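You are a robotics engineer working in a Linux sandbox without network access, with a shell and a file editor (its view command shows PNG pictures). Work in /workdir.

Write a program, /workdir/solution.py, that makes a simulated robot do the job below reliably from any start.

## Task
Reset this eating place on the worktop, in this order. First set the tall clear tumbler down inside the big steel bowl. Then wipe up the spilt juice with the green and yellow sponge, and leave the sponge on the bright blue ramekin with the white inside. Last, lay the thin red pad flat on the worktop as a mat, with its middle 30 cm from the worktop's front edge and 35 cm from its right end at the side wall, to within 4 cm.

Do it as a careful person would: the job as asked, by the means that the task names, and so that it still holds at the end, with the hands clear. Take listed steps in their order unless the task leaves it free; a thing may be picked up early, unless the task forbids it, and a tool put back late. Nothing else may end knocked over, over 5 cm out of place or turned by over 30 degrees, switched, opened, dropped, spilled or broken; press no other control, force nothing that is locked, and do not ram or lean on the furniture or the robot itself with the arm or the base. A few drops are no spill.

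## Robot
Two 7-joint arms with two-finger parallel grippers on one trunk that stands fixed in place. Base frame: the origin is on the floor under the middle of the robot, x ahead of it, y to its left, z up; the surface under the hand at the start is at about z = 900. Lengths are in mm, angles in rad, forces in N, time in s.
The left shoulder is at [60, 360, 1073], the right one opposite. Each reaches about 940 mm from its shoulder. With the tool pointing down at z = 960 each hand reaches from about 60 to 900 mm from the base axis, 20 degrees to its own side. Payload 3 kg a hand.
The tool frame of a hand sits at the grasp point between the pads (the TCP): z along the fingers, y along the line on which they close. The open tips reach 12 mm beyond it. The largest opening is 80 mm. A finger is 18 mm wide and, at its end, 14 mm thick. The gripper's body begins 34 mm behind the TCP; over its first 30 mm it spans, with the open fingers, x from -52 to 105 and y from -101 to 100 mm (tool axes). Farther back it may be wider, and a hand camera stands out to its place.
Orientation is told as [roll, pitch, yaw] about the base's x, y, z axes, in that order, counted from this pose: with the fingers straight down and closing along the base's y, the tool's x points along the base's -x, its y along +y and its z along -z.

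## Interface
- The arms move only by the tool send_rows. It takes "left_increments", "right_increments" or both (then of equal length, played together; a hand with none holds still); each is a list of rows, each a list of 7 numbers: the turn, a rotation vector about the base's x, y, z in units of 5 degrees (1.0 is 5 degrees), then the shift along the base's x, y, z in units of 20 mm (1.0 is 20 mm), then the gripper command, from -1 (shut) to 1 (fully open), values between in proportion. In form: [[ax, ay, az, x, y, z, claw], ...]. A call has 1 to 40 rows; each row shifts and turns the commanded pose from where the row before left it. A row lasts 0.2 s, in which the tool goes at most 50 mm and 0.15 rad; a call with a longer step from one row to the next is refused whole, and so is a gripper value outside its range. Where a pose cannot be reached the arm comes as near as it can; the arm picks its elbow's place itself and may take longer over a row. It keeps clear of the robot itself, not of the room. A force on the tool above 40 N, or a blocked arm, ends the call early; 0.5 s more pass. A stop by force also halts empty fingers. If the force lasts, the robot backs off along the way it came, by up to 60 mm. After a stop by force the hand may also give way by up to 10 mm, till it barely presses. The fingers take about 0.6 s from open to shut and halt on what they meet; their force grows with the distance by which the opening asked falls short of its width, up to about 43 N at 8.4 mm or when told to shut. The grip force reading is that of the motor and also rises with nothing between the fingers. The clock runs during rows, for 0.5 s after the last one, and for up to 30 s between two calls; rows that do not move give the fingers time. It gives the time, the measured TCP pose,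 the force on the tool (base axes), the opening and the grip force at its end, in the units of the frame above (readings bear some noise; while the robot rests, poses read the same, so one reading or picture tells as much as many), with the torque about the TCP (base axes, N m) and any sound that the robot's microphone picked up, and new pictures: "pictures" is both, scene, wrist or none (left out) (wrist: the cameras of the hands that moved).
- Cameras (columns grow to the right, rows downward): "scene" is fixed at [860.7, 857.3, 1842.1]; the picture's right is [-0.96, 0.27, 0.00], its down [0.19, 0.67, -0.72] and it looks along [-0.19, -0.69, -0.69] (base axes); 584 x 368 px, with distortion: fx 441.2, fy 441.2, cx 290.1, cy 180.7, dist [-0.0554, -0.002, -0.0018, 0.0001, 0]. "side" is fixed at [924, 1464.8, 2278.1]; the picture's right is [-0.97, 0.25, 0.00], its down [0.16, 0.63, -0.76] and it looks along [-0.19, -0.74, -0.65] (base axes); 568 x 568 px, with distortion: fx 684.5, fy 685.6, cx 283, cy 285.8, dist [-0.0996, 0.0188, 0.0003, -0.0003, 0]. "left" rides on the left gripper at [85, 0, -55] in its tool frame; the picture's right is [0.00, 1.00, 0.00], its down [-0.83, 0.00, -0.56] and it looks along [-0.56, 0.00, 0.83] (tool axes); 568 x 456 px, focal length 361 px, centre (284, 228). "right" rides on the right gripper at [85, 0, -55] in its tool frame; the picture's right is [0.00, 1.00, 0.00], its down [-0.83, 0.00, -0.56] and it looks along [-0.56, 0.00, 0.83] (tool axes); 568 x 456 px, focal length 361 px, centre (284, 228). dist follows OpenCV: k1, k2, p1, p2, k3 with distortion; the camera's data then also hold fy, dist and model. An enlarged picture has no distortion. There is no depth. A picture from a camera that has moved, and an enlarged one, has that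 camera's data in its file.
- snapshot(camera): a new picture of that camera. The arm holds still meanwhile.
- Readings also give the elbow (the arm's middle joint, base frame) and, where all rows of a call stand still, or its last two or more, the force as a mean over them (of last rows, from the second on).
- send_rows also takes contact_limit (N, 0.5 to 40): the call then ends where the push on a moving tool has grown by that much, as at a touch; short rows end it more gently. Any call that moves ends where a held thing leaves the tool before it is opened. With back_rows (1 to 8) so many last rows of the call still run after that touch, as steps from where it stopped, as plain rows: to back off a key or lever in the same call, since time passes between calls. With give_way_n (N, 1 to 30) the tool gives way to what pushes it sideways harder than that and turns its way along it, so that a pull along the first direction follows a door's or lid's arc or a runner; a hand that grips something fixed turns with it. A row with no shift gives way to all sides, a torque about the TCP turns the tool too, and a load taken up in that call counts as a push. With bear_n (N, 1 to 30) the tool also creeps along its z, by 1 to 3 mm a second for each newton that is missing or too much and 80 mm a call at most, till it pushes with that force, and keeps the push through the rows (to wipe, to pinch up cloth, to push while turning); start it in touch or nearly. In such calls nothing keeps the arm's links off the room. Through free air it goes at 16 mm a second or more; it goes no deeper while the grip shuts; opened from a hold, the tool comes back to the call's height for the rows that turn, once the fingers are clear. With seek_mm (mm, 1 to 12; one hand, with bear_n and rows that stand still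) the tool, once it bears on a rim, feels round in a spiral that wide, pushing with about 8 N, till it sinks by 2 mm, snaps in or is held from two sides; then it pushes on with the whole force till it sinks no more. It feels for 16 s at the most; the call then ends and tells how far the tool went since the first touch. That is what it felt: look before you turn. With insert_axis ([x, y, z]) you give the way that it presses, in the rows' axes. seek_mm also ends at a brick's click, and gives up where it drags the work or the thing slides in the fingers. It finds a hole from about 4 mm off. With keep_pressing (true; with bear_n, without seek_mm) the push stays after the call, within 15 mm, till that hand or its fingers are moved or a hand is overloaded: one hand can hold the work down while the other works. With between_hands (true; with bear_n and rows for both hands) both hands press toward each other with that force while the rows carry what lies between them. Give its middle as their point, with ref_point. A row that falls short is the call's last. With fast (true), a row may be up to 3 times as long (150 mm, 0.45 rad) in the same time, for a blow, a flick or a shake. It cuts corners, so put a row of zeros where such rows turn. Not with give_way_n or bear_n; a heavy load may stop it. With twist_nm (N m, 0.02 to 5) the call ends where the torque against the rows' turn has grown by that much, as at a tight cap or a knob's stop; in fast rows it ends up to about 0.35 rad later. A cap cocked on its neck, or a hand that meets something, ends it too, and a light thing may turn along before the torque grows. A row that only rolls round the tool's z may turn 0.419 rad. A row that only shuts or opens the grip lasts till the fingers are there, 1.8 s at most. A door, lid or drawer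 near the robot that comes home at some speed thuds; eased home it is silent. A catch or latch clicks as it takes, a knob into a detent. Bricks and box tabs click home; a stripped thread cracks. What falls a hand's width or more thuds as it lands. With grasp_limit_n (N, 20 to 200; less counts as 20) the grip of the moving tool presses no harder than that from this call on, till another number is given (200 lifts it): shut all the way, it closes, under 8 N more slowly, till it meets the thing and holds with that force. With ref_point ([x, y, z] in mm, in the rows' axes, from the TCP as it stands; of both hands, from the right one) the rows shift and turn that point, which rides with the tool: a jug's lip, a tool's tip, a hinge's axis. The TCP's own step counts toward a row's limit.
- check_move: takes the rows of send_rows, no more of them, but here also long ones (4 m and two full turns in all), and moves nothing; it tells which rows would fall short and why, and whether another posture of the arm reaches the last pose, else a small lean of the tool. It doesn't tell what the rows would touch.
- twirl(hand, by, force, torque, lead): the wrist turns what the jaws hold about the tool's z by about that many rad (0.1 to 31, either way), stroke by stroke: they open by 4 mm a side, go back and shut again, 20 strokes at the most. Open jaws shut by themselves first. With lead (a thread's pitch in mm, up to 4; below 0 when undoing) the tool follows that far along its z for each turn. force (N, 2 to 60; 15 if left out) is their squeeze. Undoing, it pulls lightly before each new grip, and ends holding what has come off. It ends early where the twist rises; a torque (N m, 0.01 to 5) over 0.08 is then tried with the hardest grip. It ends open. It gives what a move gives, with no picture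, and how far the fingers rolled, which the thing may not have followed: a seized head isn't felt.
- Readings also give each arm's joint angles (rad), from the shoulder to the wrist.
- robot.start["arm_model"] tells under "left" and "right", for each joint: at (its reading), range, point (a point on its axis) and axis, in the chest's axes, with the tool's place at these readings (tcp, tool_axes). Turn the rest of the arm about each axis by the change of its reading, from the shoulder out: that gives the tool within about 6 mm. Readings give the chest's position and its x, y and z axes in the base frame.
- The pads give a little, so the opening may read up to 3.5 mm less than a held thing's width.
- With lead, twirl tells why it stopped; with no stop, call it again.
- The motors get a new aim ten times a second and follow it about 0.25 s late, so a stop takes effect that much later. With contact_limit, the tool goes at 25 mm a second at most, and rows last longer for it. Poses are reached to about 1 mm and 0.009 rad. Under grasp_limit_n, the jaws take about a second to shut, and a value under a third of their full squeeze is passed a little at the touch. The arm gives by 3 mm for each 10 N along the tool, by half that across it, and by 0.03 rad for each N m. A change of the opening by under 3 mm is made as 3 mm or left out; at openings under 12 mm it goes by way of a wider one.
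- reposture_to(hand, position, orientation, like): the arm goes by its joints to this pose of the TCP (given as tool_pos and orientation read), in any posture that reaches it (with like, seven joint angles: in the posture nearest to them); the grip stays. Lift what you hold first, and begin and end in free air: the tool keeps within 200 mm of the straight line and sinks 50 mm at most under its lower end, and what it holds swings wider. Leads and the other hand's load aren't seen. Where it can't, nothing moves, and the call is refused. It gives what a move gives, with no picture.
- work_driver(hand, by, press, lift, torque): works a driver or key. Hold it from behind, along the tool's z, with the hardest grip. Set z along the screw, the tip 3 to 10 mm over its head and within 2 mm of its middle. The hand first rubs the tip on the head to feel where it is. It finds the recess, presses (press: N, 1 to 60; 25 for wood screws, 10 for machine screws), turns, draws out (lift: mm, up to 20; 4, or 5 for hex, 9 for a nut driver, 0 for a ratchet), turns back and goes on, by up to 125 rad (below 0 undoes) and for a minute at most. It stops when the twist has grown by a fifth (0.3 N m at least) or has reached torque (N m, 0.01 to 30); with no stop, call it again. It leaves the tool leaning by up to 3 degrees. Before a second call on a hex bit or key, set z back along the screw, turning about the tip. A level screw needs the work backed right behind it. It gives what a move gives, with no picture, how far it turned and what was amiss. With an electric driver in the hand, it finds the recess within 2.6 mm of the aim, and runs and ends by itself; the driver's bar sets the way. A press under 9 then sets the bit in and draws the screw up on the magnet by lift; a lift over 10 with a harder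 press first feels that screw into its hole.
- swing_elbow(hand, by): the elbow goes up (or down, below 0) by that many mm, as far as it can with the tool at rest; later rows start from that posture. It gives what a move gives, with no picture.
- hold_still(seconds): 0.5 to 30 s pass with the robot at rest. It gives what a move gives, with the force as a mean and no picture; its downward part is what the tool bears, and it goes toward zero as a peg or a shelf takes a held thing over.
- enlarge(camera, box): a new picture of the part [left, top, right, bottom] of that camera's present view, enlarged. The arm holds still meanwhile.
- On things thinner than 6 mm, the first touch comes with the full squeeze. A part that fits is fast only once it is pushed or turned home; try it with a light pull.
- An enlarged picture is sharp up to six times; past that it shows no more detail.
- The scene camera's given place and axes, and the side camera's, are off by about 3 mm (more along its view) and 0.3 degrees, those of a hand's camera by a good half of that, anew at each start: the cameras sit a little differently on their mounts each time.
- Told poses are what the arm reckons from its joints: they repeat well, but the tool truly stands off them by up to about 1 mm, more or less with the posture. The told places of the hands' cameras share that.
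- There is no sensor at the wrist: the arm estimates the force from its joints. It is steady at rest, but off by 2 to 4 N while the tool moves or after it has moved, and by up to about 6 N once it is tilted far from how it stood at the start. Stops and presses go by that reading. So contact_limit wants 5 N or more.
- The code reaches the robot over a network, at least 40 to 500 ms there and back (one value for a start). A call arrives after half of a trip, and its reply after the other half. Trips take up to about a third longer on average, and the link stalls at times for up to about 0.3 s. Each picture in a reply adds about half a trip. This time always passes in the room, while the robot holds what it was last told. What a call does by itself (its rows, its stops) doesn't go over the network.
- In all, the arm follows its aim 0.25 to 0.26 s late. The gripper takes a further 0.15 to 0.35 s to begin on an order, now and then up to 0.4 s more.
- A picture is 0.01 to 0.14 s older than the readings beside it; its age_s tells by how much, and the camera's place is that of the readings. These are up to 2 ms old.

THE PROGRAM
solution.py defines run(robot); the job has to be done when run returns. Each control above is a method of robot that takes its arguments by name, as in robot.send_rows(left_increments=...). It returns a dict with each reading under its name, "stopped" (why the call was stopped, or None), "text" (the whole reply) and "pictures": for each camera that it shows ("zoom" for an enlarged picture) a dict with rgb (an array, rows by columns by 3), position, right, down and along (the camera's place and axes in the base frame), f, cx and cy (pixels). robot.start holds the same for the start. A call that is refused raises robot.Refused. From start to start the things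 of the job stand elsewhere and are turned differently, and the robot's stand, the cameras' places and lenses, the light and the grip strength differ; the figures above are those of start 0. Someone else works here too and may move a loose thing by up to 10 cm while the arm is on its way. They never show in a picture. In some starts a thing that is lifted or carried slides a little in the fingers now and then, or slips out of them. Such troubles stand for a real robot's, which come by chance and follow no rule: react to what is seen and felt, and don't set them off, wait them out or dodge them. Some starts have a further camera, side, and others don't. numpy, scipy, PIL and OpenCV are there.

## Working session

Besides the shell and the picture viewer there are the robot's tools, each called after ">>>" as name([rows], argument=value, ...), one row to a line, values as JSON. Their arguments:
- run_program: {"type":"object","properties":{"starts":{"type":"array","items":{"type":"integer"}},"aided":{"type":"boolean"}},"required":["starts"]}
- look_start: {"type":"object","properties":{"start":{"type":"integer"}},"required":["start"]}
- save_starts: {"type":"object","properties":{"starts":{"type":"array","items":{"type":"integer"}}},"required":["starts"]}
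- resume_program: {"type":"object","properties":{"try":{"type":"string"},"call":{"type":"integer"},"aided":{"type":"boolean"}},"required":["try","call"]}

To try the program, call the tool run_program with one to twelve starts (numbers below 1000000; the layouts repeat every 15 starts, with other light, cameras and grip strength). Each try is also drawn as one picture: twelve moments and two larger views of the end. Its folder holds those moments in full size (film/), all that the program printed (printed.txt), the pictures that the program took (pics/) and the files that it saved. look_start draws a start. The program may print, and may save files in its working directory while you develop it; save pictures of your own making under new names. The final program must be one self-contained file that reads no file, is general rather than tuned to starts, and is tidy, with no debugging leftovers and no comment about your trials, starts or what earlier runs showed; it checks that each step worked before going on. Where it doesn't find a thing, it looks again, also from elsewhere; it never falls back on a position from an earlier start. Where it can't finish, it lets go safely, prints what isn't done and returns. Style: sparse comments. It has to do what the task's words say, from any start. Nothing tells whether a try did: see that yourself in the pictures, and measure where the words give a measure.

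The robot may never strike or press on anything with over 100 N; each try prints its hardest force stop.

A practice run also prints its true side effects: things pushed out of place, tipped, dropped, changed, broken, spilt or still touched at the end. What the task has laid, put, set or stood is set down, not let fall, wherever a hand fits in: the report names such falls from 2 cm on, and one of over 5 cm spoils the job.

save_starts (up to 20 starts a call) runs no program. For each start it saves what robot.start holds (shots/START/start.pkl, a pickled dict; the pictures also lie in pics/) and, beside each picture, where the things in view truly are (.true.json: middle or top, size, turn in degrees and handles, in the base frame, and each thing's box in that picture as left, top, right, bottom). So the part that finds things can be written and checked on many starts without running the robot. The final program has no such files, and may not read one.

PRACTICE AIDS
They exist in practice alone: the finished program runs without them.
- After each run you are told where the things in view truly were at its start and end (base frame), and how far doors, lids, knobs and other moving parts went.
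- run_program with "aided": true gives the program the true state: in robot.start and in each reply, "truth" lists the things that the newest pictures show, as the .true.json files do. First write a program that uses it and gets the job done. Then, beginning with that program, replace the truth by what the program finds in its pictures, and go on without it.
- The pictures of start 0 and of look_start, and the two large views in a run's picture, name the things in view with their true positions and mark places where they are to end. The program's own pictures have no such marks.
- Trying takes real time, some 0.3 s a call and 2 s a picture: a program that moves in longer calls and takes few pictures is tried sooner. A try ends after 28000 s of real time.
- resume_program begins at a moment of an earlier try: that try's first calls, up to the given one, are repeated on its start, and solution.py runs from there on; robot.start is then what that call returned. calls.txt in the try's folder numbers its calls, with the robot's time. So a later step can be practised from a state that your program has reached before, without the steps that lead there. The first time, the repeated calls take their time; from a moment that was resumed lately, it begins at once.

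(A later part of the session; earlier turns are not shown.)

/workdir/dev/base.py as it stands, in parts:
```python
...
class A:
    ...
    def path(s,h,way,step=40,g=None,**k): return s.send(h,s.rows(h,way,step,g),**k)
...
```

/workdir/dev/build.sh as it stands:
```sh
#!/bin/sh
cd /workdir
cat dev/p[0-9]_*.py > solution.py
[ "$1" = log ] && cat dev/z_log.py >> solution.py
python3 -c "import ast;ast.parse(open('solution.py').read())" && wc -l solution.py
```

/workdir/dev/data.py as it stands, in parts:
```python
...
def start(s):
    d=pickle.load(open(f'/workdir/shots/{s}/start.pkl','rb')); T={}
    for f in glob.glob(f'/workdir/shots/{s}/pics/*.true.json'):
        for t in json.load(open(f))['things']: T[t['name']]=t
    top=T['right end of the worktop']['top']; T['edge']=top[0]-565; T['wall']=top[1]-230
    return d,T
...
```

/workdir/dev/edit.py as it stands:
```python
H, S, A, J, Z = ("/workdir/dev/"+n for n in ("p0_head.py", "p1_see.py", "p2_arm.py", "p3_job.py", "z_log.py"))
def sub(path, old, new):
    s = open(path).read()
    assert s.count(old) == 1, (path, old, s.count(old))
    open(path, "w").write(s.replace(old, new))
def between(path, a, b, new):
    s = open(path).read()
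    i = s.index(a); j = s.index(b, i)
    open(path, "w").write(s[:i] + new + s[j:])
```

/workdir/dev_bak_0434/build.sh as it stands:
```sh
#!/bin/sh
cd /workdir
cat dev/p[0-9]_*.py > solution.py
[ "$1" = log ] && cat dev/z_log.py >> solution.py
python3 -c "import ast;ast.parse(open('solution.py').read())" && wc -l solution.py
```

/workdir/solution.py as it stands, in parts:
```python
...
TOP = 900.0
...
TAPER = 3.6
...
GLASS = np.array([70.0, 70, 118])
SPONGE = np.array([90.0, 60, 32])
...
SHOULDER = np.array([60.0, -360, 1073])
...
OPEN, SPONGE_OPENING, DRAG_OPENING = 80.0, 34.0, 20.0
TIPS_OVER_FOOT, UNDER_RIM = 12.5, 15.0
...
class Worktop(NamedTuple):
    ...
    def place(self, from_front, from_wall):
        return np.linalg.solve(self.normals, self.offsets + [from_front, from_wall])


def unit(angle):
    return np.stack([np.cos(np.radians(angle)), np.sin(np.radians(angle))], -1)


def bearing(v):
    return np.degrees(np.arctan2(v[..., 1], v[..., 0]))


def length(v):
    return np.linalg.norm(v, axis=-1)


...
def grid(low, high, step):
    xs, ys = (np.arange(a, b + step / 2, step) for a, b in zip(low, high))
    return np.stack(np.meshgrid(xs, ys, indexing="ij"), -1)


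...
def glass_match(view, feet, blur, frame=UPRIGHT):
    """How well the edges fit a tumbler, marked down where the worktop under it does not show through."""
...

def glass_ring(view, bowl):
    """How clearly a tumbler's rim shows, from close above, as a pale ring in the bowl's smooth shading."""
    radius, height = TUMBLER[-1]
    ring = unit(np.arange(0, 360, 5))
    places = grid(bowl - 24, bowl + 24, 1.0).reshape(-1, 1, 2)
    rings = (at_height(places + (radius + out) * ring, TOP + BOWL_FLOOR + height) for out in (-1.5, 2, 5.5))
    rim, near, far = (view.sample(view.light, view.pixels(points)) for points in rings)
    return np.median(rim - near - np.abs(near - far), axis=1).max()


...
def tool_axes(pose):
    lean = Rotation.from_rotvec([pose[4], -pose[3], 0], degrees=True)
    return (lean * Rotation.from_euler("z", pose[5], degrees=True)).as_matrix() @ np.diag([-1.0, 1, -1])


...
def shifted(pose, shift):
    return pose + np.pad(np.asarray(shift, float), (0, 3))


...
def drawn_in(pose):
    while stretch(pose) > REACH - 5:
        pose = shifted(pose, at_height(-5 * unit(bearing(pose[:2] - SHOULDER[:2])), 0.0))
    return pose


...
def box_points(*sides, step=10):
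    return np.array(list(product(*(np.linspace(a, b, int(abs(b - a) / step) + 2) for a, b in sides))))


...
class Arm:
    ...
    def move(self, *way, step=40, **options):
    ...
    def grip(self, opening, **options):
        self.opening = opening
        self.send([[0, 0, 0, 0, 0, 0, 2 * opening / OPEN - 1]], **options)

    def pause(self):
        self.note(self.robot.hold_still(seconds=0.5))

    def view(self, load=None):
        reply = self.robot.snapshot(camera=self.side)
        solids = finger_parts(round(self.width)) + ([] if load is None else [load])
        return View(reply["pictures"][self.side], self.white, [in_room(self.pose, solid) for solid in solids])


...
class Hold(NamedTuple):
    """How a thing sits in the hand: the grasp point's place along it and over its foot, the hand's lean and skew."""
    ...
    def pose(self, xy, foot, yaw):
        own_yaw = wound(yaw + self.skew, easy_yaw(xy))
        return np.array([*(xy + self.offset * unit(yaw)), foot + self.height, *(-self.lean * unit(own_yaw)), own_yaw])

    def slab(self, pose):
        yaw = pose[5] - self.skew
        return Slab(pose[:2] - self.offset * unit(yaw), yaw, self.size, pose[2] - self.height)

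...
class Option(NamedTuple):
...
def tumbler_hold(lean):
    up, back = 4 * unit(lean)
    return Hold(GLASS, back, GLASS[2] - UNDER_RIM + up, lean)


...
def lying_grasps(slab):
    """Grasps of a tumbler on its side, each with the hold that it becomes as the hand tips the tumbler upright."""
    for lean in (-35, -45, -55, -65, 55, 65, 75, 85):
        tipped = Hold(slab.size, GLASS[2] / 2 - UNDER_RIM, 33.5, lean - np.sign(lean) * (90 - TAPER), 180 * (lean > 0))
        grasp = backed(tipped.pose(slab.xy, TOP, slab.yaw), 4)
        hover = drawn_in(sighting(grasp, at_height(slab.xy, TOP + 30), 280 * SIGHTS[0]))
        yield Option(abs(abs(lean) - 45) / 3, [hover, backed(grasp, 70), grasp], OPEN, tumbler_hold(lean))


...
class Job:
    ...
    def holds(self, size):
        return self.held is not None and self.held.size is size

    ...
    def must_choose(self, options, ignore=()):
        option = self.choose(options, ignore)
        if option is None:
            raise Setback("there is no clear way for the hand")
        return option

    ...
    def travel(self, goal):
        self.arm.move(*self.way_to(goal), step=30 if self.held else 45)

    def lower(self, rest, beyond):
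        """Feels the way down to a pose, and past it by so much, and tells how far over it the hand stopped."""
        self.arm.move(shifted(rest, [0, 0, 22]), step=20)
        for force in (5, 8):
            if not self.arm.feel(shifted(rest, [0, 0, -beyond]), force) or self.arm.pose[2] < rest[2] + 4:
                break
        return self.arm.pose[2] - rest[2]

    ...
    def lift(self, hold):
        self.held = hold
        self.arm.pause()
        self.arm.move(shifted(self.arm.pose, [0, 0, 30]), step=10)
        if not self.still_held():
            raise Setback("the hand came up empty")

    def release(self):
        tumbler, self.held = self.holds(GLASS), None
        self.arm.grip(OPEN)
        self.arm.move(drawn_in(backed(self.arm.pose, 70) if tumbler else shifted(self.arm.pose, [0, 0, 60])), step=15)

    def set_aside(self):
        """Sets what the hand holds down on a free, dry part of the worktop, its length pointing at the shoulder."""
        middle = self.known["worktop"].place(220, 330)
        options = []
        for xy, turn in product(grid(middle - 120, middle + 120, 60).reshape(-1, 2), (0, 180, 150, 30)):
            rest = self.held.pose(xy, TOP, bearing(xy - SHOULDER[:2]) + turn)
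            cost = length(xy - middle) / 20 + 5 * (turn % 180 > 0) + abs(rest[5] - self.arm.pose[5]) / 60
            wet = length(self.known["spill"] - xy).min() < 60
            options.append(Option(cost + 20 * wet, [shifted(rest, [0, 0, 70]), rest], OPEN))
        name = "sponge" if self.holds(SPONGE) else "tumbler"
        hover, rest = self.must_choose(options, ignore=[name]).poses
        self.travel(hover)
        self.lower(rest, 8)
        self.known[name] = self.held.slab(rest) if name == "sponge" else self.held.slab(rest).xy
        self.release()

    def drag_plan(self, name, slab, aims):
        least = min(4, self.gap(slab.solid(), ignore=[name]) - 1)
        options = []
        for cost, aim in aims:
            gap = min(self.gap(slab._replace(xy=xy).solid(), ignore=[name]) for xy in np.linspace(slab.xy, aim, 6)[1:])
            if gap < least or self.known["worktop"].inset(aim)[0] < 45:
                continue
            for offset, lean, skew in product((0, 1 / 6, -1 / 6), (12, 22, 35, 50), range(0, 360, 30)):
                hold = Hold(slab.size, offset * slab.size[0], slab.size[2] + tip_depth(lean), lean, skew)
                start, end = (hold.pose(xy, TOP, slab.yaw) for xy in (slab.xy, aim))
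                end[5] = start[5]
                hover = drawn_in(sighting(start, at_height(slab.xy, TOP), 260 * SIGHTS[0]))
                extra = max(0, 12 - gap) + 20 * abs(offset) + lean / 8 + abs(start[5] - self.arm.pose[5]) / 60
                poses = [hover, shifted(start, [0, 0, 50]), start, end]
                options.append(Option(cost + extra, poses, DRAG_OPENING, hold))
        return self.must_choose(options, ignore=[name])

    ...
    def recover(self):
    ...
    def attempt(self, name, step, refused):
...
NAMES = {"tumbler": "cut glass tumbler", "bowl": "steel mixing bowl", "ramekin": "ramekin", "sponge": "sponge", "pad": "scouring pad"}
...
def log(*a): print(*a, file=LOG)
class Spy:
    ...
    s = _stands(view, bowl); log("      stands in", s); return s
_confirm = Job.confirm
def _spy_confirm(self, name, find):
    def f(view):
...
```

View /workdir/runs/032_start160/film.png

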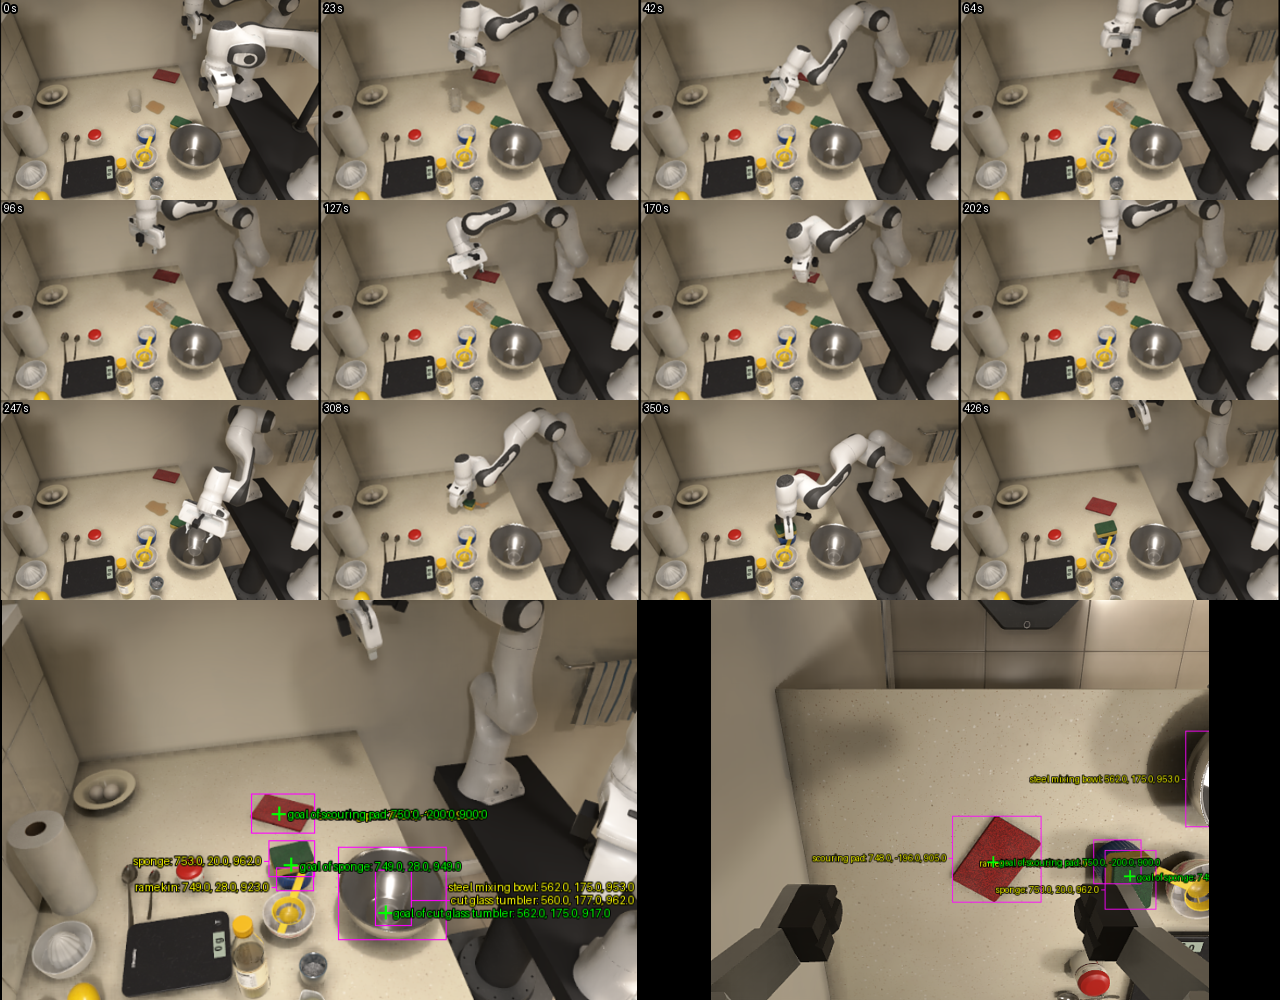

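```bash
cd /workdir && for r in 031_start158; do awk '/== tumbler/{f=1} /== wipe/{f=0} f' runs/$r/log.txt | grep -v " check \| repo \|picture" | grep -v "rows [0-9]* {} .* w 80.0\|rows [0-9]* {} .* w 79.[89]" | sed 's/np.float64//g; s/ el \[.*q3 [-0-9.]*//' | cut -c1-170 | sed -n 38,80p; done
```

```text
 57 still F [1.6, -1.3, 0.9] M [0.1, 0.06, -0.09] w 68.8 gf 27.3
 58 t=199.7 r rows 4 {} [641.7, -251.1, 966.1] [  0.  41. 158.] F [2.4, 0.0, -1.2] w 69.0 gf 27.4  
      truth moved cut glass tumbler [684.0, -268.0, 931.0] -> [681.0, -267.0, 944.0] tilt 70
 59 still F [2.5, -0.1, -1.4] M [-0.03, 0.17, -0.27] w 69.0 gf 26.9
      choose 100 ((6.4), array([ 625. , -331.9, 1005.8,  -44.9,   -2.2,  182.9]), 80.0, None, 'gap', (35.9)) 0.0s
 61 t=204.2 r rows 9 {} [639.6, -256.3, 1145.9] [  3.  36. 160.] F [1.4, -1.3, -1.1] w 67.2 gf 31.0  
      truth moved cut glass tumbler [681.0, -267.0, 944.0] -> [635.0, -257.0, 1089.0] tilt 11
 62 t=207.0 r rows 9 {} [623.7, -305.3, 1144.8] [  8. -16. 174.] F [1.6, -0.7, -1.3] w 67.2 gf 30.3  
      truth moved cut glass tumbler [635.0, -257.0, 1089.0] -> [577.0, -307.0, 1113.0] tilt 42
 63 t=209.5 r rows 8 {} [624.9, -331.8, 1074.8] [   0.  -45. -177.] F [2.5, 0.7, -0.4] w 67.2 gf 30.5  
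      truth moved cut glass tumbler [577.0, -307.0, 1113.0] -> [589.0, -334.0, 1040.0] tilt 31
 64 t=211.0 r rows 3 {} [625.3, -331.8, 1027.9] [   0.  -45. -178.] F [2.1, -0.5, -1.4] w 66.8 gf 28.7  
      truth moved cut glass tumbler [589.0, -334.0, 1040.0] -> [591.0, -333.0, 991.0] tilt 27
 65 t=213.7 r rows 8 {'contact_limit': 5} [625.3, -331.4, 1001.4] [   0.  -45. -177.] F [4.4, -0.9, 0.0] w 66.6 gf 28.4 stopped in row 8 (right hand): the force on the to
      truth moved cut glass tumbler [591.0, -333.0, 991.0] -> [591.0, -333.0, 964.0] tilt 27
 66 t=215.2 r rows 1 {} [625.3, -331.4, 1001.4] [  -0.  -45. -177.] F [4.2, -0.8, 0.8] w 79.6 gf 0.0  
      truth moved cut glass tumbler [591.0, -333.0, 964.0] -> [579.0, -336.0, 964.0] tilt 16
 67 t=216.9 r rows 4 {} [649.8, -330.4, 1050.5] [   0.  -45. -177.] F [1.8, -1.2, 2.3] w 79.6 gf 0.1  
      truth moved cut glass tumbler [579.0, -336.0, 964.0] -> [562.0, -335.0, 959.0] tilt 0
 68 t=219.8 r rows 9 {} [685.6, -172.4, 1189.4] [   0.    0. -177.] F [2.7, -1.7, -1.1] w 79.6 gf 0.0  
 69 t=220.9 r rows 1 {} [685.6, -172.6, 1188.5] [   0.    0. -177.] F [0.3, -0.4, 0.9] w 79.6 gf 0.1  
      look ('spill',) ramekin[-1.5  0.3] pad[-0.9  0.3] sponge[ 0.4 -0.3] spill@[ 621.9 -179.6] 0.7s
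 71 t=225.1 r rows 9 {} [685.5, -345.3, 1189.0] [ -0.  -0. 168.] F [2.0, -0.7, 1.3] w 79.6 gf 0.1  
      look ('tumbler',) pad[-0.6 -0.7] sponge[ 0.7 -1. ] tumbler[-1.7 -0.3] 1.4s
      choose 15 (23.7, array([ 559.1, -333.4, 1006.3,   19. ,  -29.4,  122.8]), 80.0, ((2.294305745404184), (106.27660817715596), 35, 0.0), 'gap', (99.7)) 0.0s
 74 t=230.2 r rows 9 {} [598.5, -318.6, 1162.9] [  7.  19. 143.] F [1.5, -0.1, 0.0] w 79.6 gf 0.1  
 75 t=232.5 r rows 7 {} [537.4, -299.5, 1064.2] [  0.  35. 123.] F [3.5, 1.0, -0.1] w 79.6 gf 0.1  
      look ('tumbler',) tumbler[1.6 1.7] 1.4s
 77 t=236.0 r rows 3 {} [548.2, -310.0, 1042.7] [  0.  35. 123.] F [1.9, 0.0, 0.9] w 79.6 gf 0.1  
 78 t=239.3 r rows 12 {'contact_limit': 7} [563.1, -330.9, 1007.2] [ -0.  35. 123.] F [0.6, -0.5, 1.4] w 79.6 gf 0.1  
      look ('tumbler',) tumbler[-2.4  1. ] 10.2s
 80 t=251.7 r rows 1 {'grasp_limit_n': 30} [562.9, -331.1, 1007.3] [ -0.  35. 123.] F [-0.8, -0.8, -0.3] w 68.0 gf 28.2  
 81 still F [-0.7, -0.6, -0.2] M [0.06, -0.26, -0.07] w 68.0 gf 27.7
 82 t=254.8 r rows 4 {} [562.4, -330.8, 1037.0] [ -0.  35. 123.] F [0.8, -0.9, -2.4] w 68.0 gf 27.9  
      truth moved cut glass tumbler [563.0, -334.0, 960.0] -> [563.0, -334.0, 989.0] tilt 1
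 83 still F [0.9, -1.0, -2.5] M [0.13, -0.15, -0.23] w 68.0 gf 28.5
      choose 4 (0, array([ 528.1,  166. , 1010.3,   23.3,   26.1,  228.3]), 80.0, None, 'gap', (95.3)) 0.0s
 85 t=259.4 r rows 9 {} [557.4, -248.1, 1144.7] [  3.  28. 141.] F [1.5, -0.4, -2.0] w 67.6 gf 26.7  
      truth moved cut glass tumbler [563.0, -334.0, 989.0] -> [554.0, -249.0, 1097.0] tilt 8
 86 t=262.1 r rows 9 {} [544.1, -62.7, 1145.2] [  -1.   21. -180.] F [1.0, 0.7, -2.0] w 67.6 gf 26.9  
      truth moved cut glass tumbler [554.0, -249.0, 1097.0] -> [537.0, -63.0, 1098.0] tilt 14
 87 t=264.8 r rows 9 {} [531.1, 125.3, 1145.4] [  -2.   32. -141.] F [3.5, -2.2, -3.4] w 67.6 gf 26.8  
      truth moved cut glass tumbler [537.0, -63.0, 1098.0] -> [532.0, 126.0, 1097.0] tilt 4
```

```bash
cd /workdir && cat > /tmp/e4.py <<'EOF'
import sys; sys.path.insert(0,'/workdir/dev')
from edit import *
sub(S, "def glass_ring(", '''def held_lean(view, pose):
    """The angle between the fingers and the tumbler that they hold by its rim."""
    x, y, z = tool_axes(pose).T

    def score(lean):
        axis = unit(lean) @ [-z, x]
        feet = pose[:3] + box_points((-3, 3), (0, 0), (1, 7), step=4) @ [x, y, z] - (GLASS[2] - UNDER_RIM) * axis
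        return glass_match(view, np.concatenate([feet - 4 * axis, feet, feet + 4 * axis]), 1.0,
                           np.array([np.cross(y, axis), y, axis])).max()

    return max(range(-70, 91), key=score)


def glass_ring(''')
between(J, "    def set_aside(", "    def drag_plan(", '''    def free_place(self, name):
        """A way to set the held thing on a free, dry part of the worktop, its length pointing at the shoulder."""
        middle = self.known["worktop"].place(220, 330)
        options = []
        for xy, turn in product(grid(middle - 120, middle + 120, 60).reshape(-1, 2), (0, 180, 150, 30)):
            rest = self.held.pose(xy, TOP, bearing(xy - SHOULDER[:2]) + turn)
            cost = length(xy - middle) / 20 + 5 * (turn % 180 > 0) + abs(rest[5] - self.arm.pose[5]) / 60
            wet = length(self.known["spill"] - xy).min() < 60
            options.append(Option(cost + 20 * wet, [shifted(rest, [0, 0, 70]), rest], OPEN))
        return self.must_choose(options, ignore=[name])

    def set_aside(self):
        """Sets down what the hand holds. A tumbler may have swung in the fingers and is first brought upright."""
        name = "sponge" if self.holds(SPONGE) else "tumbler"
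        for looks_left in reversed(range(4)):
            hover, rest = self.free_place(name).poses
            self.travel(hover)
            if name == "sponge" or not looks_left:
                break
            lean = held_lean(self.arm.view(), self.arm.pose)
            if abs(lean - self.held.lean) < 7:
                break
            self.held = tumbler_hold(lean)
        self.lower(rest, 8)
        self.known[name] = self.held.slab(rest) if name == "sponge" else self.held.slab(rest).xy
        self.release()

''')
sub(J, '''    """Grasps of a tumbler on its side, each with the hold that it becomes as the hand tips the tumbler upright."""''',
 '''    """Grasps of a tumbler on its side, each with the hold that is likely once its foot has sagged in the lift."""''')
sub(J, "OPEN, tumbler_hold(lean))", "OPEN, tumbler_hold(lean - 25 * side))")
sub(J, '''    for lean in (-35, -45, -55, -65, 55, 65, 75, 85):
        tipped = Hold(slab.size, GLASS[2] / 2 - UNDER_RIM, 33.5, lean - np.sign(lean) * (90 - TAPER), 180 * (lean > 0))
''', '''    for lean in (-35, -45, -55, -65, 55, 65, 75, 85):
        side = np.sign(lean)
        tipped = Hold(slab.size, GLASS[2] / 2 - UNDER_RIM, 33.5, lean - side * (90 - TAPER), 90 + 90 * side)
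''')
sub(Z, "_confirm = Job.confirm\n", '''_lean = held_lean
def held_lean(view, pose):
    l = _lean(view, pose); log("      held lean", l, "hand", round(-pose[3:5] @ unit(pose[5]))); return l
_confirm = Job.confirm
''')
EOF
python3 /tmp/e4.py && cat > dev/r5.py <<'EOF'


def run(robot):
    spy = Spy(robot); job = Job(spy)
    job.attempt("survey", job.survey, robot.Refused)
    job.attempt("take", job.take_tumbler, robot.Refused)
    rng = np.random.default_rng(int(abs(robot.start["right_tool_pos"][0] * 1000 + robot.start["left_tool_pos"][1] * 10)))
    arm = job.arm; hold = job.held
    xy = job.known["tumbler"]; xy = xy + rng.uniform(30, 130) * unit(bearing(job.known["bowl"] - xy) + rng.uniform(-10, 50))
    goal = hold.pose(xy, TOP + rng.uniform(70, 110), arm.pose[5]); goal[3:5] += 22 * unit(rng.uniform(0, 360))
    try:
        arm.move(shifted(arm.pose, [0, 0, 40]), drawn_in(goal), step=30)
    except Setback as e: print(e)
    arm.grip(OPEN); job.held = None; arm.pause(); arm.pause(); arm.view()
    log("DROPPED", spy.truth[NAMES["tumbler"]])
    job.recover()
    steps = (("tumbler", job.move_tumbler), ("wipe", job.wipe_juice), ("park", job.park_sponge), ("pad", job.lay_pad))
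    for name, step in steps[:STEPS]:
        ok = job.attempt(name, step, robot.Refused); print(name, ok)
        if not ok: break
    job.attempt("clear", job.withdraw, robot.Refused)
EOF
cat > dev/fall.sh <<'EOF'
#!/bin/sh
for r in /workdir/runs/$1_start*; do echo "## $(basename $r)"; awk '/DROPPED/{f=1} /== wipe/{f=0} f' $r/log.txt | grep "DROPPED\|!!\|held lean\|look ('tumbler\|grasp_limit\|choose 8 \|stands in" | sed "s/np.float64//g; s/ el \[.*q3 [-0-9.]*//; s/.*'centre': \(\[[^]]*\]\).*'tilt': \([0-9]*\).*/DROP \1 \2/; s/.*grasp_limit.* w /grip w /; s/.*look ('tumbler',).*\(tumbler[^]]*\]\).*/\1/; s/.*look ('tumbler',).*/none/; s/.*choose 8 .*((.*), \(-*[0-9]*\), 0.0).*/L\1/; s/(-*[0-9.]*), (-*[0-9.]*), //; s/^ *//" | cut -c1-110 | tr '\n' ';'; echo; done
EOF
sh dev/build.sh log && echo "STEPS = 1" >> solution.py && cat dev/r5.py >> solution.py
```

```text
1263 solution.py
```

>>> run_program(starts=[165,166,167,168,170,173], aided=true)

```text
start 165: the program ran to its end; ended at 308 s after 116 calls; force stops 0; side effects: sponge was laid on the spill, not wiped over it; picture: runs/033_start165/film.png
truly, at the start (base frame, mm): cut glass tumbler middle [756.0, -277.0, 959.0], turned 153.0 degrees; steel mixing bowl middle [508.0, 276.0, 953.0], turned -77.0 degrees; sponge middle [571.0, 74.0, 916.0]; ramekin middle [700.0, 20.0, 923.0], turned -90.0 degrees; scouring pad middle [537.0, -334.0, 905.0], turned 161.0 degrees; right end of the worktop top [965.0, -320.0, 900.0], turned -90.0 degrees; oil bottle cap middle [820.0, 285.0, 1113.0], turned -80.0 degrees; yellow egg separator middle [720.0, 138.0, 944.0], turned -115.0 degrees; clean floral bowl middle [730.0, 160.0, 928.0], turned -90.0 degrees
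truly, at the end (base frame, mm): cut glass tumbler middle [556.0, -334.0, 940.0], turned 149.0 degrees; steel mixing bowl middle [508.0, 276.0, 953.0], turned -77.0 degrees; sponge middle [571.0, 74.0, 916.0]; ramekin middle [700.0, 20.0, 923.0], turned -90.0 degrees; scouring pad middle [531.0, -348.0, 904.0], turned 162.0 degrees; right end of the worktop top [965.0, -320.0, 900.0], turned -90.0 degrees
truly, parts that move: dial turns from 0 (shut) to 355 (open) degrees: 0 at the start, 0 to 0 on the way, 0 at the end; kitchen scale tare button slides from 0 (shut) to 2 (open) mm: -0 at the start, -0 to -0 on the way, -0 at the end
tumbler: stopped in row 4 (right hand): the held thing left the tool; the commanded pose is now the measured one
tumbler: stopped in row 5 (right hand): the held thing left the tool; the commanded pose is now the measured one
tumbler: the fingers met something
tumbler: the fingers met something
tumbler: the fingers met something
tumbler False

start 166: the program ran to its end; ended at 198 s after 107 calls; force stops 0; side effects: sponge was laid on the spill, not wiped over it; picture: runs/033_start166/film.png
truly, at the start (base frame, mm): cut glass tumbler middle [729.0, -216.0, 959.0], turned -50.0 degrees; steel mixing bowl middle [530.0, 170.0, 953.0], turned -90.0 degrees; sponge middle [577.0, -6.0, 916.0]; ramekin middle [700.0, 20.0, 923.0], turned -90.0 degrees; scouring pad middle [460.0, -332.0, 905.0], turned 54.0 degrees; right end of the worktop top [965.0, -320.0, 900.0], turned -90.0 degrees; oil bottle cap middle [820.0, 285.0, 1113.0], turned -80.0 degrees; yellow egg separator middle [720.0, 138.0, 944.0], turned -115.0 degrees; oil bottle middle [820.0, 285.0, 1009.0], turned -80.0 degrees; salt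 pot middle [700.0, 285.0, 920.0], turned -90.0 degrees; clean floral bowl middle [730.0, 160.0, 928.0], turned -90.0 degrees; lemon juice jug middle [715.0, 395.0, 940.0], turned 110.0 degrees; kitchen scale tare button middle [884.0, 135.0, 919.0], slid to -0.0 (shut 0.0, open 2.0)
truly, at the end (base frame, mm): cut glass tumbler middle [526.0, 169.0, 962.0], turned 85.0 degrees; steel mixing bowl middle [530.0, 170.0, 953.0], turned -90.0 degrees; sponge middle [577.0, -6.0, 916.0]; ramekin middle [700.0, 20.0, 923.0], turned -90.0 degrees; scouring pad middle [460.0, -332.0, 905.0], turned 54.0 degrees; right end of the worktop top [965.0, -320.0, 900.0], turned -90.0 degrees
truly, parts that move: kitchen scale tare button slides from 0 (shut) to 2 (open) mm: -0 at the start, -0 to -0 on the way, -0 at the end; dial turns from 0 (shut) to 355 (open) degrees: 0 at the start, 0 to 0 on the way, 0 at the end
stopped in row 5 (right hand): the held thing left the tool; the commanded pose is now the measured one
tumbler True

start 167: the program ran to its end; ended at 163 s after 68 calls; force stops 0; side effects: glass was dropped, not set down; sponge was laid on the spill, not wiped over it; cut glass tumbler was let fall 11 cm into its place; picture: runs/033_start167/film.png
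truly, at the start (base frame, mm): cut glass tumbler middle [898.0, -296.0, 959.0], turned -146.0 degrees; steel mixing bowl middle [541.0, 168.0, 953.0], turned 94.0 degrees; sponge middle [534.0, -37.0, 916.0]; ramekin middle [750.0, 20.0, 923.0], turned -90.0 degrees; scouring pad middle [714.0, -360.0, 905.0], turned -113.0 degrees; right end of the worktop top [1015.0, -320.0, 900.0], turned -90.0 degrees; oil bottle cap middle [870.0, 285.0, 1113.0], turned -80.0 degrees; yellow egg separator middle [770.0, 138.0, 944.0], turned -115.0 degrees; clean floral bowl middle [780.0, 160.0, 928.0], turned -90.0 degrees
truly, at the end (base frame, mm): cut glass tumbler middle [964.0, -194.0, 932.0], turned -63.0 degrees; steel mixing bowl middle [541.0, 168.0, 953.0], turned 94.0 degrees; sponge middle [534.0, -37.0, 916.0]; ramekin middle [750.0, 20.0, 923.0], turned -90.0 degrees; scouring pad middle [714.0, -360.0, 905.0], turned -113.0 degrees; right end of the worktop top [1015.0, -320.0, 900.0], turned -90.0 degrees
truly, parts that move: dial turns from 0 (shut) to 355 (open) degrees: 0 at the start, 0 to 0 on the way, 0 at the end; kitchen scale tare button slides from 0 (shut) to 2 (open) mm: -0 at the start, -0 to -0 on the way, -0 at the end
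tumbler: there is no clear way for the hand
tumbler: there is no clear way for the hand
tumbler: there is no clear way for the hand
tumbler: there is no clear way for the hand
tumbler: there is no clear way for the hand
tumbler False

start 168: the program ran to its end; ended at 173 s after 75 calls; force stops 0; side effects: sponge was laid on the spill, not wiped over it; picture: runs/033_start168/film.png
truly, at the start (base frame, mm): cut glass tumbler middle [764.0, -226.0, 959.0], turned -38.0 degrees; steel mixing bowl middle [504.0, 157.0, 953.0], turned -179.0 degrees; sponge middle [461.0, -49.0, 916.0]; ramekin middle [733.0, -39.0, 923.0], turned -170.0 degrees; scouring pad middle [606.0, -412.0, 905.0], turned -128.0 degrees; right end of the worktop top [965.0, -320.0, 900.0], turned -90.0 degrees; oil bottle cap middle [820.0, 285.0, 1113.0], turned -80.0 degrees; yellow egg separator middle [720.0, 138.0, 944.0], turned -115.0 degrees; oil bottle middle [820.0, 285.0, 1009.0], turned -80.0 degrees; clean floral bowl middle [730.0, 160.0, 928.0], turned -90.0 degrees; salt pot middle [700.0, 285.0, 920.0], turned -90.0 degrees; lemon juice jug middle [715.0, 395.0, 940.0], turned 110.0 degrees
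truly, at the end (base frame, mm): cut glass tumbler middle [502.0, 153.0, 962.0], turned -6.0 degrees; steel mixing bowl middle [504.0, 157.0, 953.0], turned -179.0 degrees; sponge middle [461.0, -49.0, 916.0]; ramekin middle [733.0, -39.0, 923.0], turned -170.0 degrees; scouring pad middle [606.0, -412.0, 905.0], turned -128.0 degrees; right end of the worktop top [965.0, -320.0, 900.0], turned -90.0 degrees
truly, parts that move: dial turns from 0 (shut) to 355 (open) degrees: 0 at the start, 0 to 0 on the way, 0 at the end; kitchen scale tare button slides from 0 (shut) to 2 (open) mm: -0 at the start, -0 to -0 on the way, -0 at the end
tumbler True

start 170: the program ran to its end; ended at 171 s after 77 calls; force stops 0; side effects: sponge was laid on the spill, not wiped over it; picture: runs/033_start170/film.png
truly, at the start (base frame, mm): cut glass tumbler middle [733.0, -303.0, 959.0], turned -119.0 degrees; steel mixing bowl middle [530.0, 120.0, 953.0], turned -90.0 degrees; sponge middle [588.0, -81.0, 916.0]; ramekin middle [717.0, -77.0, 923.0], turned 18.0 degrees; scouring pad middle [507.0, -387.0, 905.0], turned -12.0 degrees; right end of the worktop top [965.0, -370.0, 900.0], turned -90.0 degrees; oil bottle cap middle [820.0, 235.0, 1113.0], turned -80.0 degrees; yellow egg separator middle [720.0, 88.0, 944.0], turned -115.0 degrees
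truly, at the end (base frame, mm): cut glass tumbler middle [529.0, 116.0, 962.0], turned -87.0 degrees; steel mixing bowl middle [530.0, 120.0, 953.0], turned -90.0 degrees; sponge middle [588.0, -81.0, 916.0]; ramekin middle [717.0, -77.0, 923.0], turned 18.0 degrees; scouring pad middle [507.0, -387.0, 905.0], turned -12.0 degrees; right end of the worktop top [965.0, -370.0, 900.0], turned -90.0 degrees
truly, parts that move: dial turns from 0 (shut) to 355 (open) degrees: 0 at the start, 0 to 0 on the way, 0 at the end; kitchen scale tare button slides from 0 (shut) to 2 (open) mm: -0 at the start, -0 to -0 on the way, -0 at the end
tumbler True

start 173: the program ran to its end; ended at 161 s after 67 calls; force stops 0; side effects: glass was dropped, not set down; sponge was laid on the spill, not wiped over it; cut glass tumbler was let fall 10 cm into its place; picture: runs/033_start173/film.png
truly, at the start (base frame, mm): cut glass tumbler middle [811.0, -203.0, 959.0], turned -128.0 degrees; steel mixing bowl middle [530.0, 170.0, 953.0], turned -90.0 degrees; sponge middle [535.0, 6.0, 916.0]; ramekin middle [700.0, 20.0, 923.0], turned -90.0 degrees; scouring pad middle [484.0, -248.0, 905.0], turned 3.0 degrees; right end of the worktop top [965.0, -320.0, 900.0], turned -90.0 degrees; yellow egg separator middle [720.0, 138.0, 944.0], turned -115.0 degrees; oil bottle cap middle [820.0, 285.0, 1113.0], turned -80.0 degrees; clean floral bowl middle [730.0, 160.0, 928.0], turned -90.0 degrees; salt pot middle [700.0, 285.0, 920.0], turned -90.0 degrees; oil bottle middle [820.0, 285.0, 1009.0], turned -80.0 degrees; lemon juice jug middle [715.0, 395.0, 940.0], turned 110.0 degrees
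truly, at the end (base frame, mm): cut glass tumbler middle [888.0, -204.0, 932.0], turned -111.0 degrees; steel mixing bowl middle [530.0, 170.0, 953.0], turned -90.0 degrees; sponge middle [535.0, 6.0, 916.0]; ramekin middle [700.0, 20.0, 923.0], turned -90.0 degrees; scouring pad middle [484.0, -248.0, 905.0], turned 3.0 degrees; right end of the worktop top [965.0, -320.0, 900.0], turned -90.0 degrees
truly, parts that move: dial turns from 0 (shut) to 355 (open) degrees: 0 at the start, 0 to 0 on the way, 0 at the end; kitchen scale tare button slides from 0 (shut) to 2 (open) mm: -0 at the start, -0 to -0 on the way, -0 at the end
tumbler: there is no clear way for the hand
tumbler: there is no clear way for the hand
tumbler: there is no clear way for the hand
tumbler: there is no clear way for the hand
tumbler: there is no clear way for the hand
tumbler False
```

```bash
cd /workdir && sh dev/fall.sh 033; awk '/DROPPED/{f=1} f' runs/033_start165/log.txt | grep -v " check \| repo \|picture" | grep -v "rows [0-9]* {} .* w 80.0\|rows [0-9]* {} .* w 79.[89]" | sed 's/np.float64//g; s/ el \[.*q3 [-0-9.]*//' | cut -c1-170 | head -48
```

```text
## 033_start165
DROP [606.0, -251.0, 935.0] 82;none;none;tumbler(yaw 178)[-144.  -158.2];choose 8 (13.3, array([ 417.9, -407.6,  937.5,    1.4,   -0. ,   -2. ]), 80.0, (np.int64(60), 0.0), 'gap', (35;tumbler(yaw 234)[5.  2.7];choose 8 (6.7, array([ 584.3, -285.1,  937.2,   12.6,   17.3,   54. ]), 80.0, (np.int64(40), 0.0), 'gap', (25.;tumbler(yaw 230)[2. 5.];grip w 68.9 gf 27.0  ;!! stopped in row 4 (right hand): the held thing left the tool; the commanded pose is now the measured one;tumbler(yaw 62)[-5.5 -6.2];choose 8 (0.0, array([ 571.4, -300. ,  936.5,  -19.4,  -36.6,   62. ]), 80.0, (np.int64(-20), 0.0), 'gap', (24;tumbler(yaw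 232)[ 1.3 -4.7];choose 8 (10.0, array([ 528.8, -375. ,  937.4,    7. ,    9. ,   52. ]), 80.0, (np.int64(50), 0.0), 'gap', (26;tumbler(yaw 236)[4.5 5.5];choose 8 (10.0, array([ 534.5, -366.6,  937.4,    6.4,    9.5,   56. ]), 80.0, (np.int64(50), 0.0), 'gap', (26;tumbler(yaw 236)[3.2 4.8];!! the fingers met something;tumbler(yaw 236)[ 0.5 -5.2];choose 8 (10.0, array([ 530.5, -377.3,  937.4,    6.4,    9.5,   56. ]), 80.0, (np.int64(50), 0.0), 'gap', (26;tumbler(yaw 238)[4. 5.];choose 8 (10.0, array([ 535.3, -368. ,  937.4,    6. ,    9.7,   58. ]), 80.0, (np.int64(50), 0.0), 'gap', (26;tumbler(yaw 236)[3.8 5.2];!! the fingers met something;tumbler(yaw 236)[ 0.3 -5.8];choose 8 (10.0, array([ 531.3, -377. ,  937.4,    6.4,    9.5,   56. ]), 80.0, (np.int64(50), 0.0), 'gap', (26;tumbler(yaw 236)[3.  5.2];choose 8 (10.0, array([ 534. , -366. ,  937.4,    6.4,    9.5,   56. ]), 80.0, (np.int64(50), 0.0), 'gap', (26;tumbler(yaw 238)[4.2 4.5];!! the fingers met something;
## 033_start166
DROP [680.0, -110.0, 932.0] 87;tumbler(yaw 112)[ 0.4 -0.5];choose 8 (3.3, array([663.2, -67.8, 936.9,  11.8, -29.1, 112. ]), 80.0, (np.int64(-30), 0.0), 'gap', (7.5)) 0.;tumbler(yaw 112)[-1.4  0.7];grip w 69.0 gf 26.0  ;held lean -54 hand -30;held lean -57 hand -54;tumbler[-2.4  2.3];tumbler[0.9 1.3];tumbler[ 0.6 -0.3];tumbler[0.9 0.3];tumbler[-2.4  0.3];grip w 69.3 gf 26.4  ;stands in 0.09786081;
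## 033_start167
DROP [964.0, -194.0, 932.0] 87;tumbler(yaw 40)[ 0.6 -1.2];choose 8 None 0.0s;!! there is no clear way for the hand;tumbler(yaw 40)[ 2.3 -1. ];choose 8 None 0.0s;!! there is no clear way for the hand;tumbler(yaw 40)[ 1.6 -0.7];choose 8 None 0.0s;!! there is no clear way for the hand;tumbler(yaw 40)[ 1.8 -0.7];choose 8 None 0.0s;!! there is no clear way for the hand;tumbler(yaw 40)[ 2.1 -1. ];choose 8 None 0.0s;!! there is no clear way for the hand;
## 033_start168
DROP [728.0, -174.0, 959.0] 0;tumbler[ 1.3 -1. ];tumbler[ 1.3 -0.7];tumbler[-2.3 -2.4];grip w 67.9 gf 22.8  ;stands in 0.086760044;
## 033_start170
DROP [736.0, -201.0, 959.0] 0;tumbler[-2.5 -3.7];tumbler[1.8 3. ];tumbler[-0.2 -2.3];grip w 68.2 gf 23.9  ;stands in 0.058707;
## 033_start173
DROP [888.0, -204.0, 932.0] 87;tumbler(yaw 342)[ 2.7 -0.2];choose 8 None 0.0s;!! there is no clear way for the hand;tumbler(yaw 342)[ 2.  -1.5];choose 8 None 0.0s;!! there is no clear way for the hand;tumbler(yaw 342)[ 1.3 -1.5];choose 8 None 0.0s;!! there is no clear way for the hand;tumbler(yaw 342)[ 2.  -1.3];choose 8 None 0.0s;!! there is no clear way for the hand;tumbler(yaw 342)[ 2.3 -1.2];choose 8 None 0.0s;!! there is no clear way for the hand;
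DROPPED {'name': 'cut glass tumbler', 'centre': [606.0, -251.0, 935.0], 'size': [70.0, 68.0, 118.0], 'yaw': 145.0, 'tilt': 82, 'foot_top_z': [882.0, 989.0]}
== tumbler
      look ('tumbler',)  12.4s
      look ('tumbler',) ramekin[1.8 2. ] 9.1s
      look ('tumbler',) ramekin[2.1 1. ] pad[-0.7 -0.6] sponge[0.  0.9] tumbler(yaw 178)[-144.  -158.2] 9.8s
      choose 8 (13.3, array([ 417.9, -407.6,  937.5,    1.4,   -0. ,   -2. ]), 80.0, ((3.4641016151377544), (105.0), np.int64(60), 0.0), 'gap', (35.0)) 0.0s
      look ('tumbler',) pad[-0.2  0.1] tumbler(yaw 234)[5.  2.7] 7.6s
      choose 8 (6.7, array([ 584.3, -285.1,  937.2,   12.6,   17.3,   54. ]), 80.0, ((2.571150438746157), (106.06417777247592), np.int64(40), 0.0), 'gap', (25.8)) 0.0s
      look ('tumbler',) ramekin[1.9 3.4] tumbler(yaw 230)[2. 5.] 8.3s
 54 t=133.5 r rows 12 {'contact_limit': 7} [582.7, -283.3, 941.4] [ -1. -21.  54.] F [0.4, -3.8, 5.4] w 79.9 gf 0.0  
      truth moved cut glass tumbler [606.0, -251.0, 935.0] -> [607.0, -247.0, 934.0] tilt 84
      truth moved scouring pad [535.0, -338.0, 904.0] -> [537.0, -335.0, 905.0] tilt 3
 55 t=135.0 r rows 1 {'grasp_limit_n': 30} [582.4, -282.8, 940.9] [ -0. -22.  54.] F [-0.3, -2.8, 5.7] w 68.9 gf 27.0  
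      truth moved scouring pad [537.0, -335.0, 905.0] -> [540.0, -336.0, 905.0] tilt 3
 56 still F [-0.7, -2.8, 5.9] M [0.25, 0.03, -0.2] w 68.9 gf 27.3
 57 t=137.7 r rows 4 {} [582.3, -282.9, 967.6] [ -0. -22.  54.] F [0.5, -1.7, -1.0] w 62.3 gf 1.5 stopped in row 4 (right hand): the held thing left the tool; the command
      truth moved cut glass tumbler [609.0, -247.0, 934.0] -> [603.0, -254.0, 935.0] tilt 82
      truth moved scouring pad [540.0, -336.0, 905.0] -> [538.0, -340.0, 904.0] tilt 0
!! stopped in row 4 (right hand): the held thing left the tool; the commanded pose is now the measured one
 58 still F [0.6, -1.0, -1.1] M [0.09, 0.07, -0.15] w 61.6 gf 24.2
 59 t=140.2 r rows 9 {} [582.2, -283.0, 1057.3] [ -0. -22.  54.] F [0.4, -1.6, -2.0] w 48.1 gf 0.1 stopped in row 5 (right hand): the held thing left the tool; the comman
      truth moved cut glass tumbler [603.0, -254.0, 935.0] -> [555.0, -335.0, 940.0] tilt 86
      truth moved scouring pad [538.0, -340.0, 904.0] -> [530.0, -350.0, 904.0] tilt 0
 60 still F [1.6, -0.3, -1.1] M [-0.12, 0.14, -0.04] w 6.3 gf 0.1
== tumbler
      look ('tumbler',) ramekin[0.1 1.9] tumbler(yaw 62)[-5.5 -6.2] 8.5s
      choose 8 (0.0, array([ 571.4, -300. ,  936.5,  -19.4,  -36.6,   62. ]), 80.0, ((-1.3680805733026749), (106.75877048314364), np.int64(-20), 0.0), 'gap', (24.5)) 0.0s
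      look ('tumbler',) tumbler(yaw 232)[ 1.3 -4.7] 8.8s
      choose 8 (10.0, array([ 528.8, -375. ,  937.4,    7. ,    9. ,   52. ]), 80.0, ((3.064177772475912), (105.57115043874616), np.int64(50), 0.0), 'gap', (26.9)) 0.0s
      look ('tumbler',) ramekin[2.1 3.3] pad[-0.3 -0.1] tumbler(yaw 236)[4.5 5.5] 9.0s
      choose 8 (10.0, array([ 534.5, -366.6,  937.4,    6.4,    9.5,   56. ]), 80.0, ((3.064177772475912), (105.57115043874616), np.int64(50), 0.0), 'gap', (26.9)) 0.0s
      look ('tumbler',) ramekin[2.7 3.4] pad[-0.4 -0.1] tumbler(yaw 236)[3.2 4.8] 9.2s
 80 t=202.9 r rows 12 {'contact_limit': 7} [532.7, -368.2, 944.7] [ -0. -12.  56.] F [0.3, -1.7, -0.1] w 79.9 gf 0.0 stopped in row 12 (right hand): the force on the tool
!! the fingers met something
== tumbler
      look ('tumbler',) ramekin[-0.4  1.4] tumbler(yaw 236)[ 0.5 -5.2] 9.0s
      choose 8 (10.0, array([ 530.5, -377.3,  937.4,    6.4,    9.5,   56. ]), 80.0, ((3.064177772475912), (105.57115043874616), np.int64(50), 0.0), 'gap', (26.8)) 0.0s
      look ('tumbler',) ramekin[2.9 3.5] pad[-0.5 -0.8] tumbler(yaw 238)[4. 5.] 9.1s
      choose 8 (10.0, array([ 535.3, -368. ,  937.4,    6. ,    9.7,   58. ]), 80.0, ((3.064177772475912), (105.57115043874616), np.int64(50), 0.0), 'gap', (26.9)) 0.0s
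      look ('tumbler',) ramekin[3.3 4.2] pad[-0.2 -0.5] tumbler(yaw 236)[3.8 5.2] 9.1s
 97 t=253.2 r rows 12 {'contact_limit': 7} [535.4, -368.7, 943.1] [ -0. -11.  58.] F [0.1, -2.4, 2.6] w 79.9 gf 0.1 stopped in row 12 (right hand): the force on the tool 
!! the fingers met something
== tumbler
      look ('tumbler',) tumbler(yaw 236)[ 0.3 -5.8] 8.9s
      choose 8 (10.0, array([ 531.3, -377. ,  937.4,    6.4,    9.5,   56. ]), 80.0, ((3.064177772475912), (105.57115043874616), np.int64(50), 0.0), 'gap', (26.9)) 0.0s
      look ('tumbler',) ramekin[2.3 2.2] pad[ 0.7 -0.3] tumbler(yaw 236)[3.  5.2] 8.8s
      choose 8 (10.0, array([ 534. , -366. ,  937.4,    6.4,    9.5,   56. ]), 80.0, ((3.064177772475912), (105.57115043874616), np.int64(50), 0.0), 'gap', (26.9)) 0.0s
      look ('tumbler',) ramekin[2.1 3.7] pad[0.6 0.2] tumbler(yaw 238)[4.2 4.5] 9.2s
```

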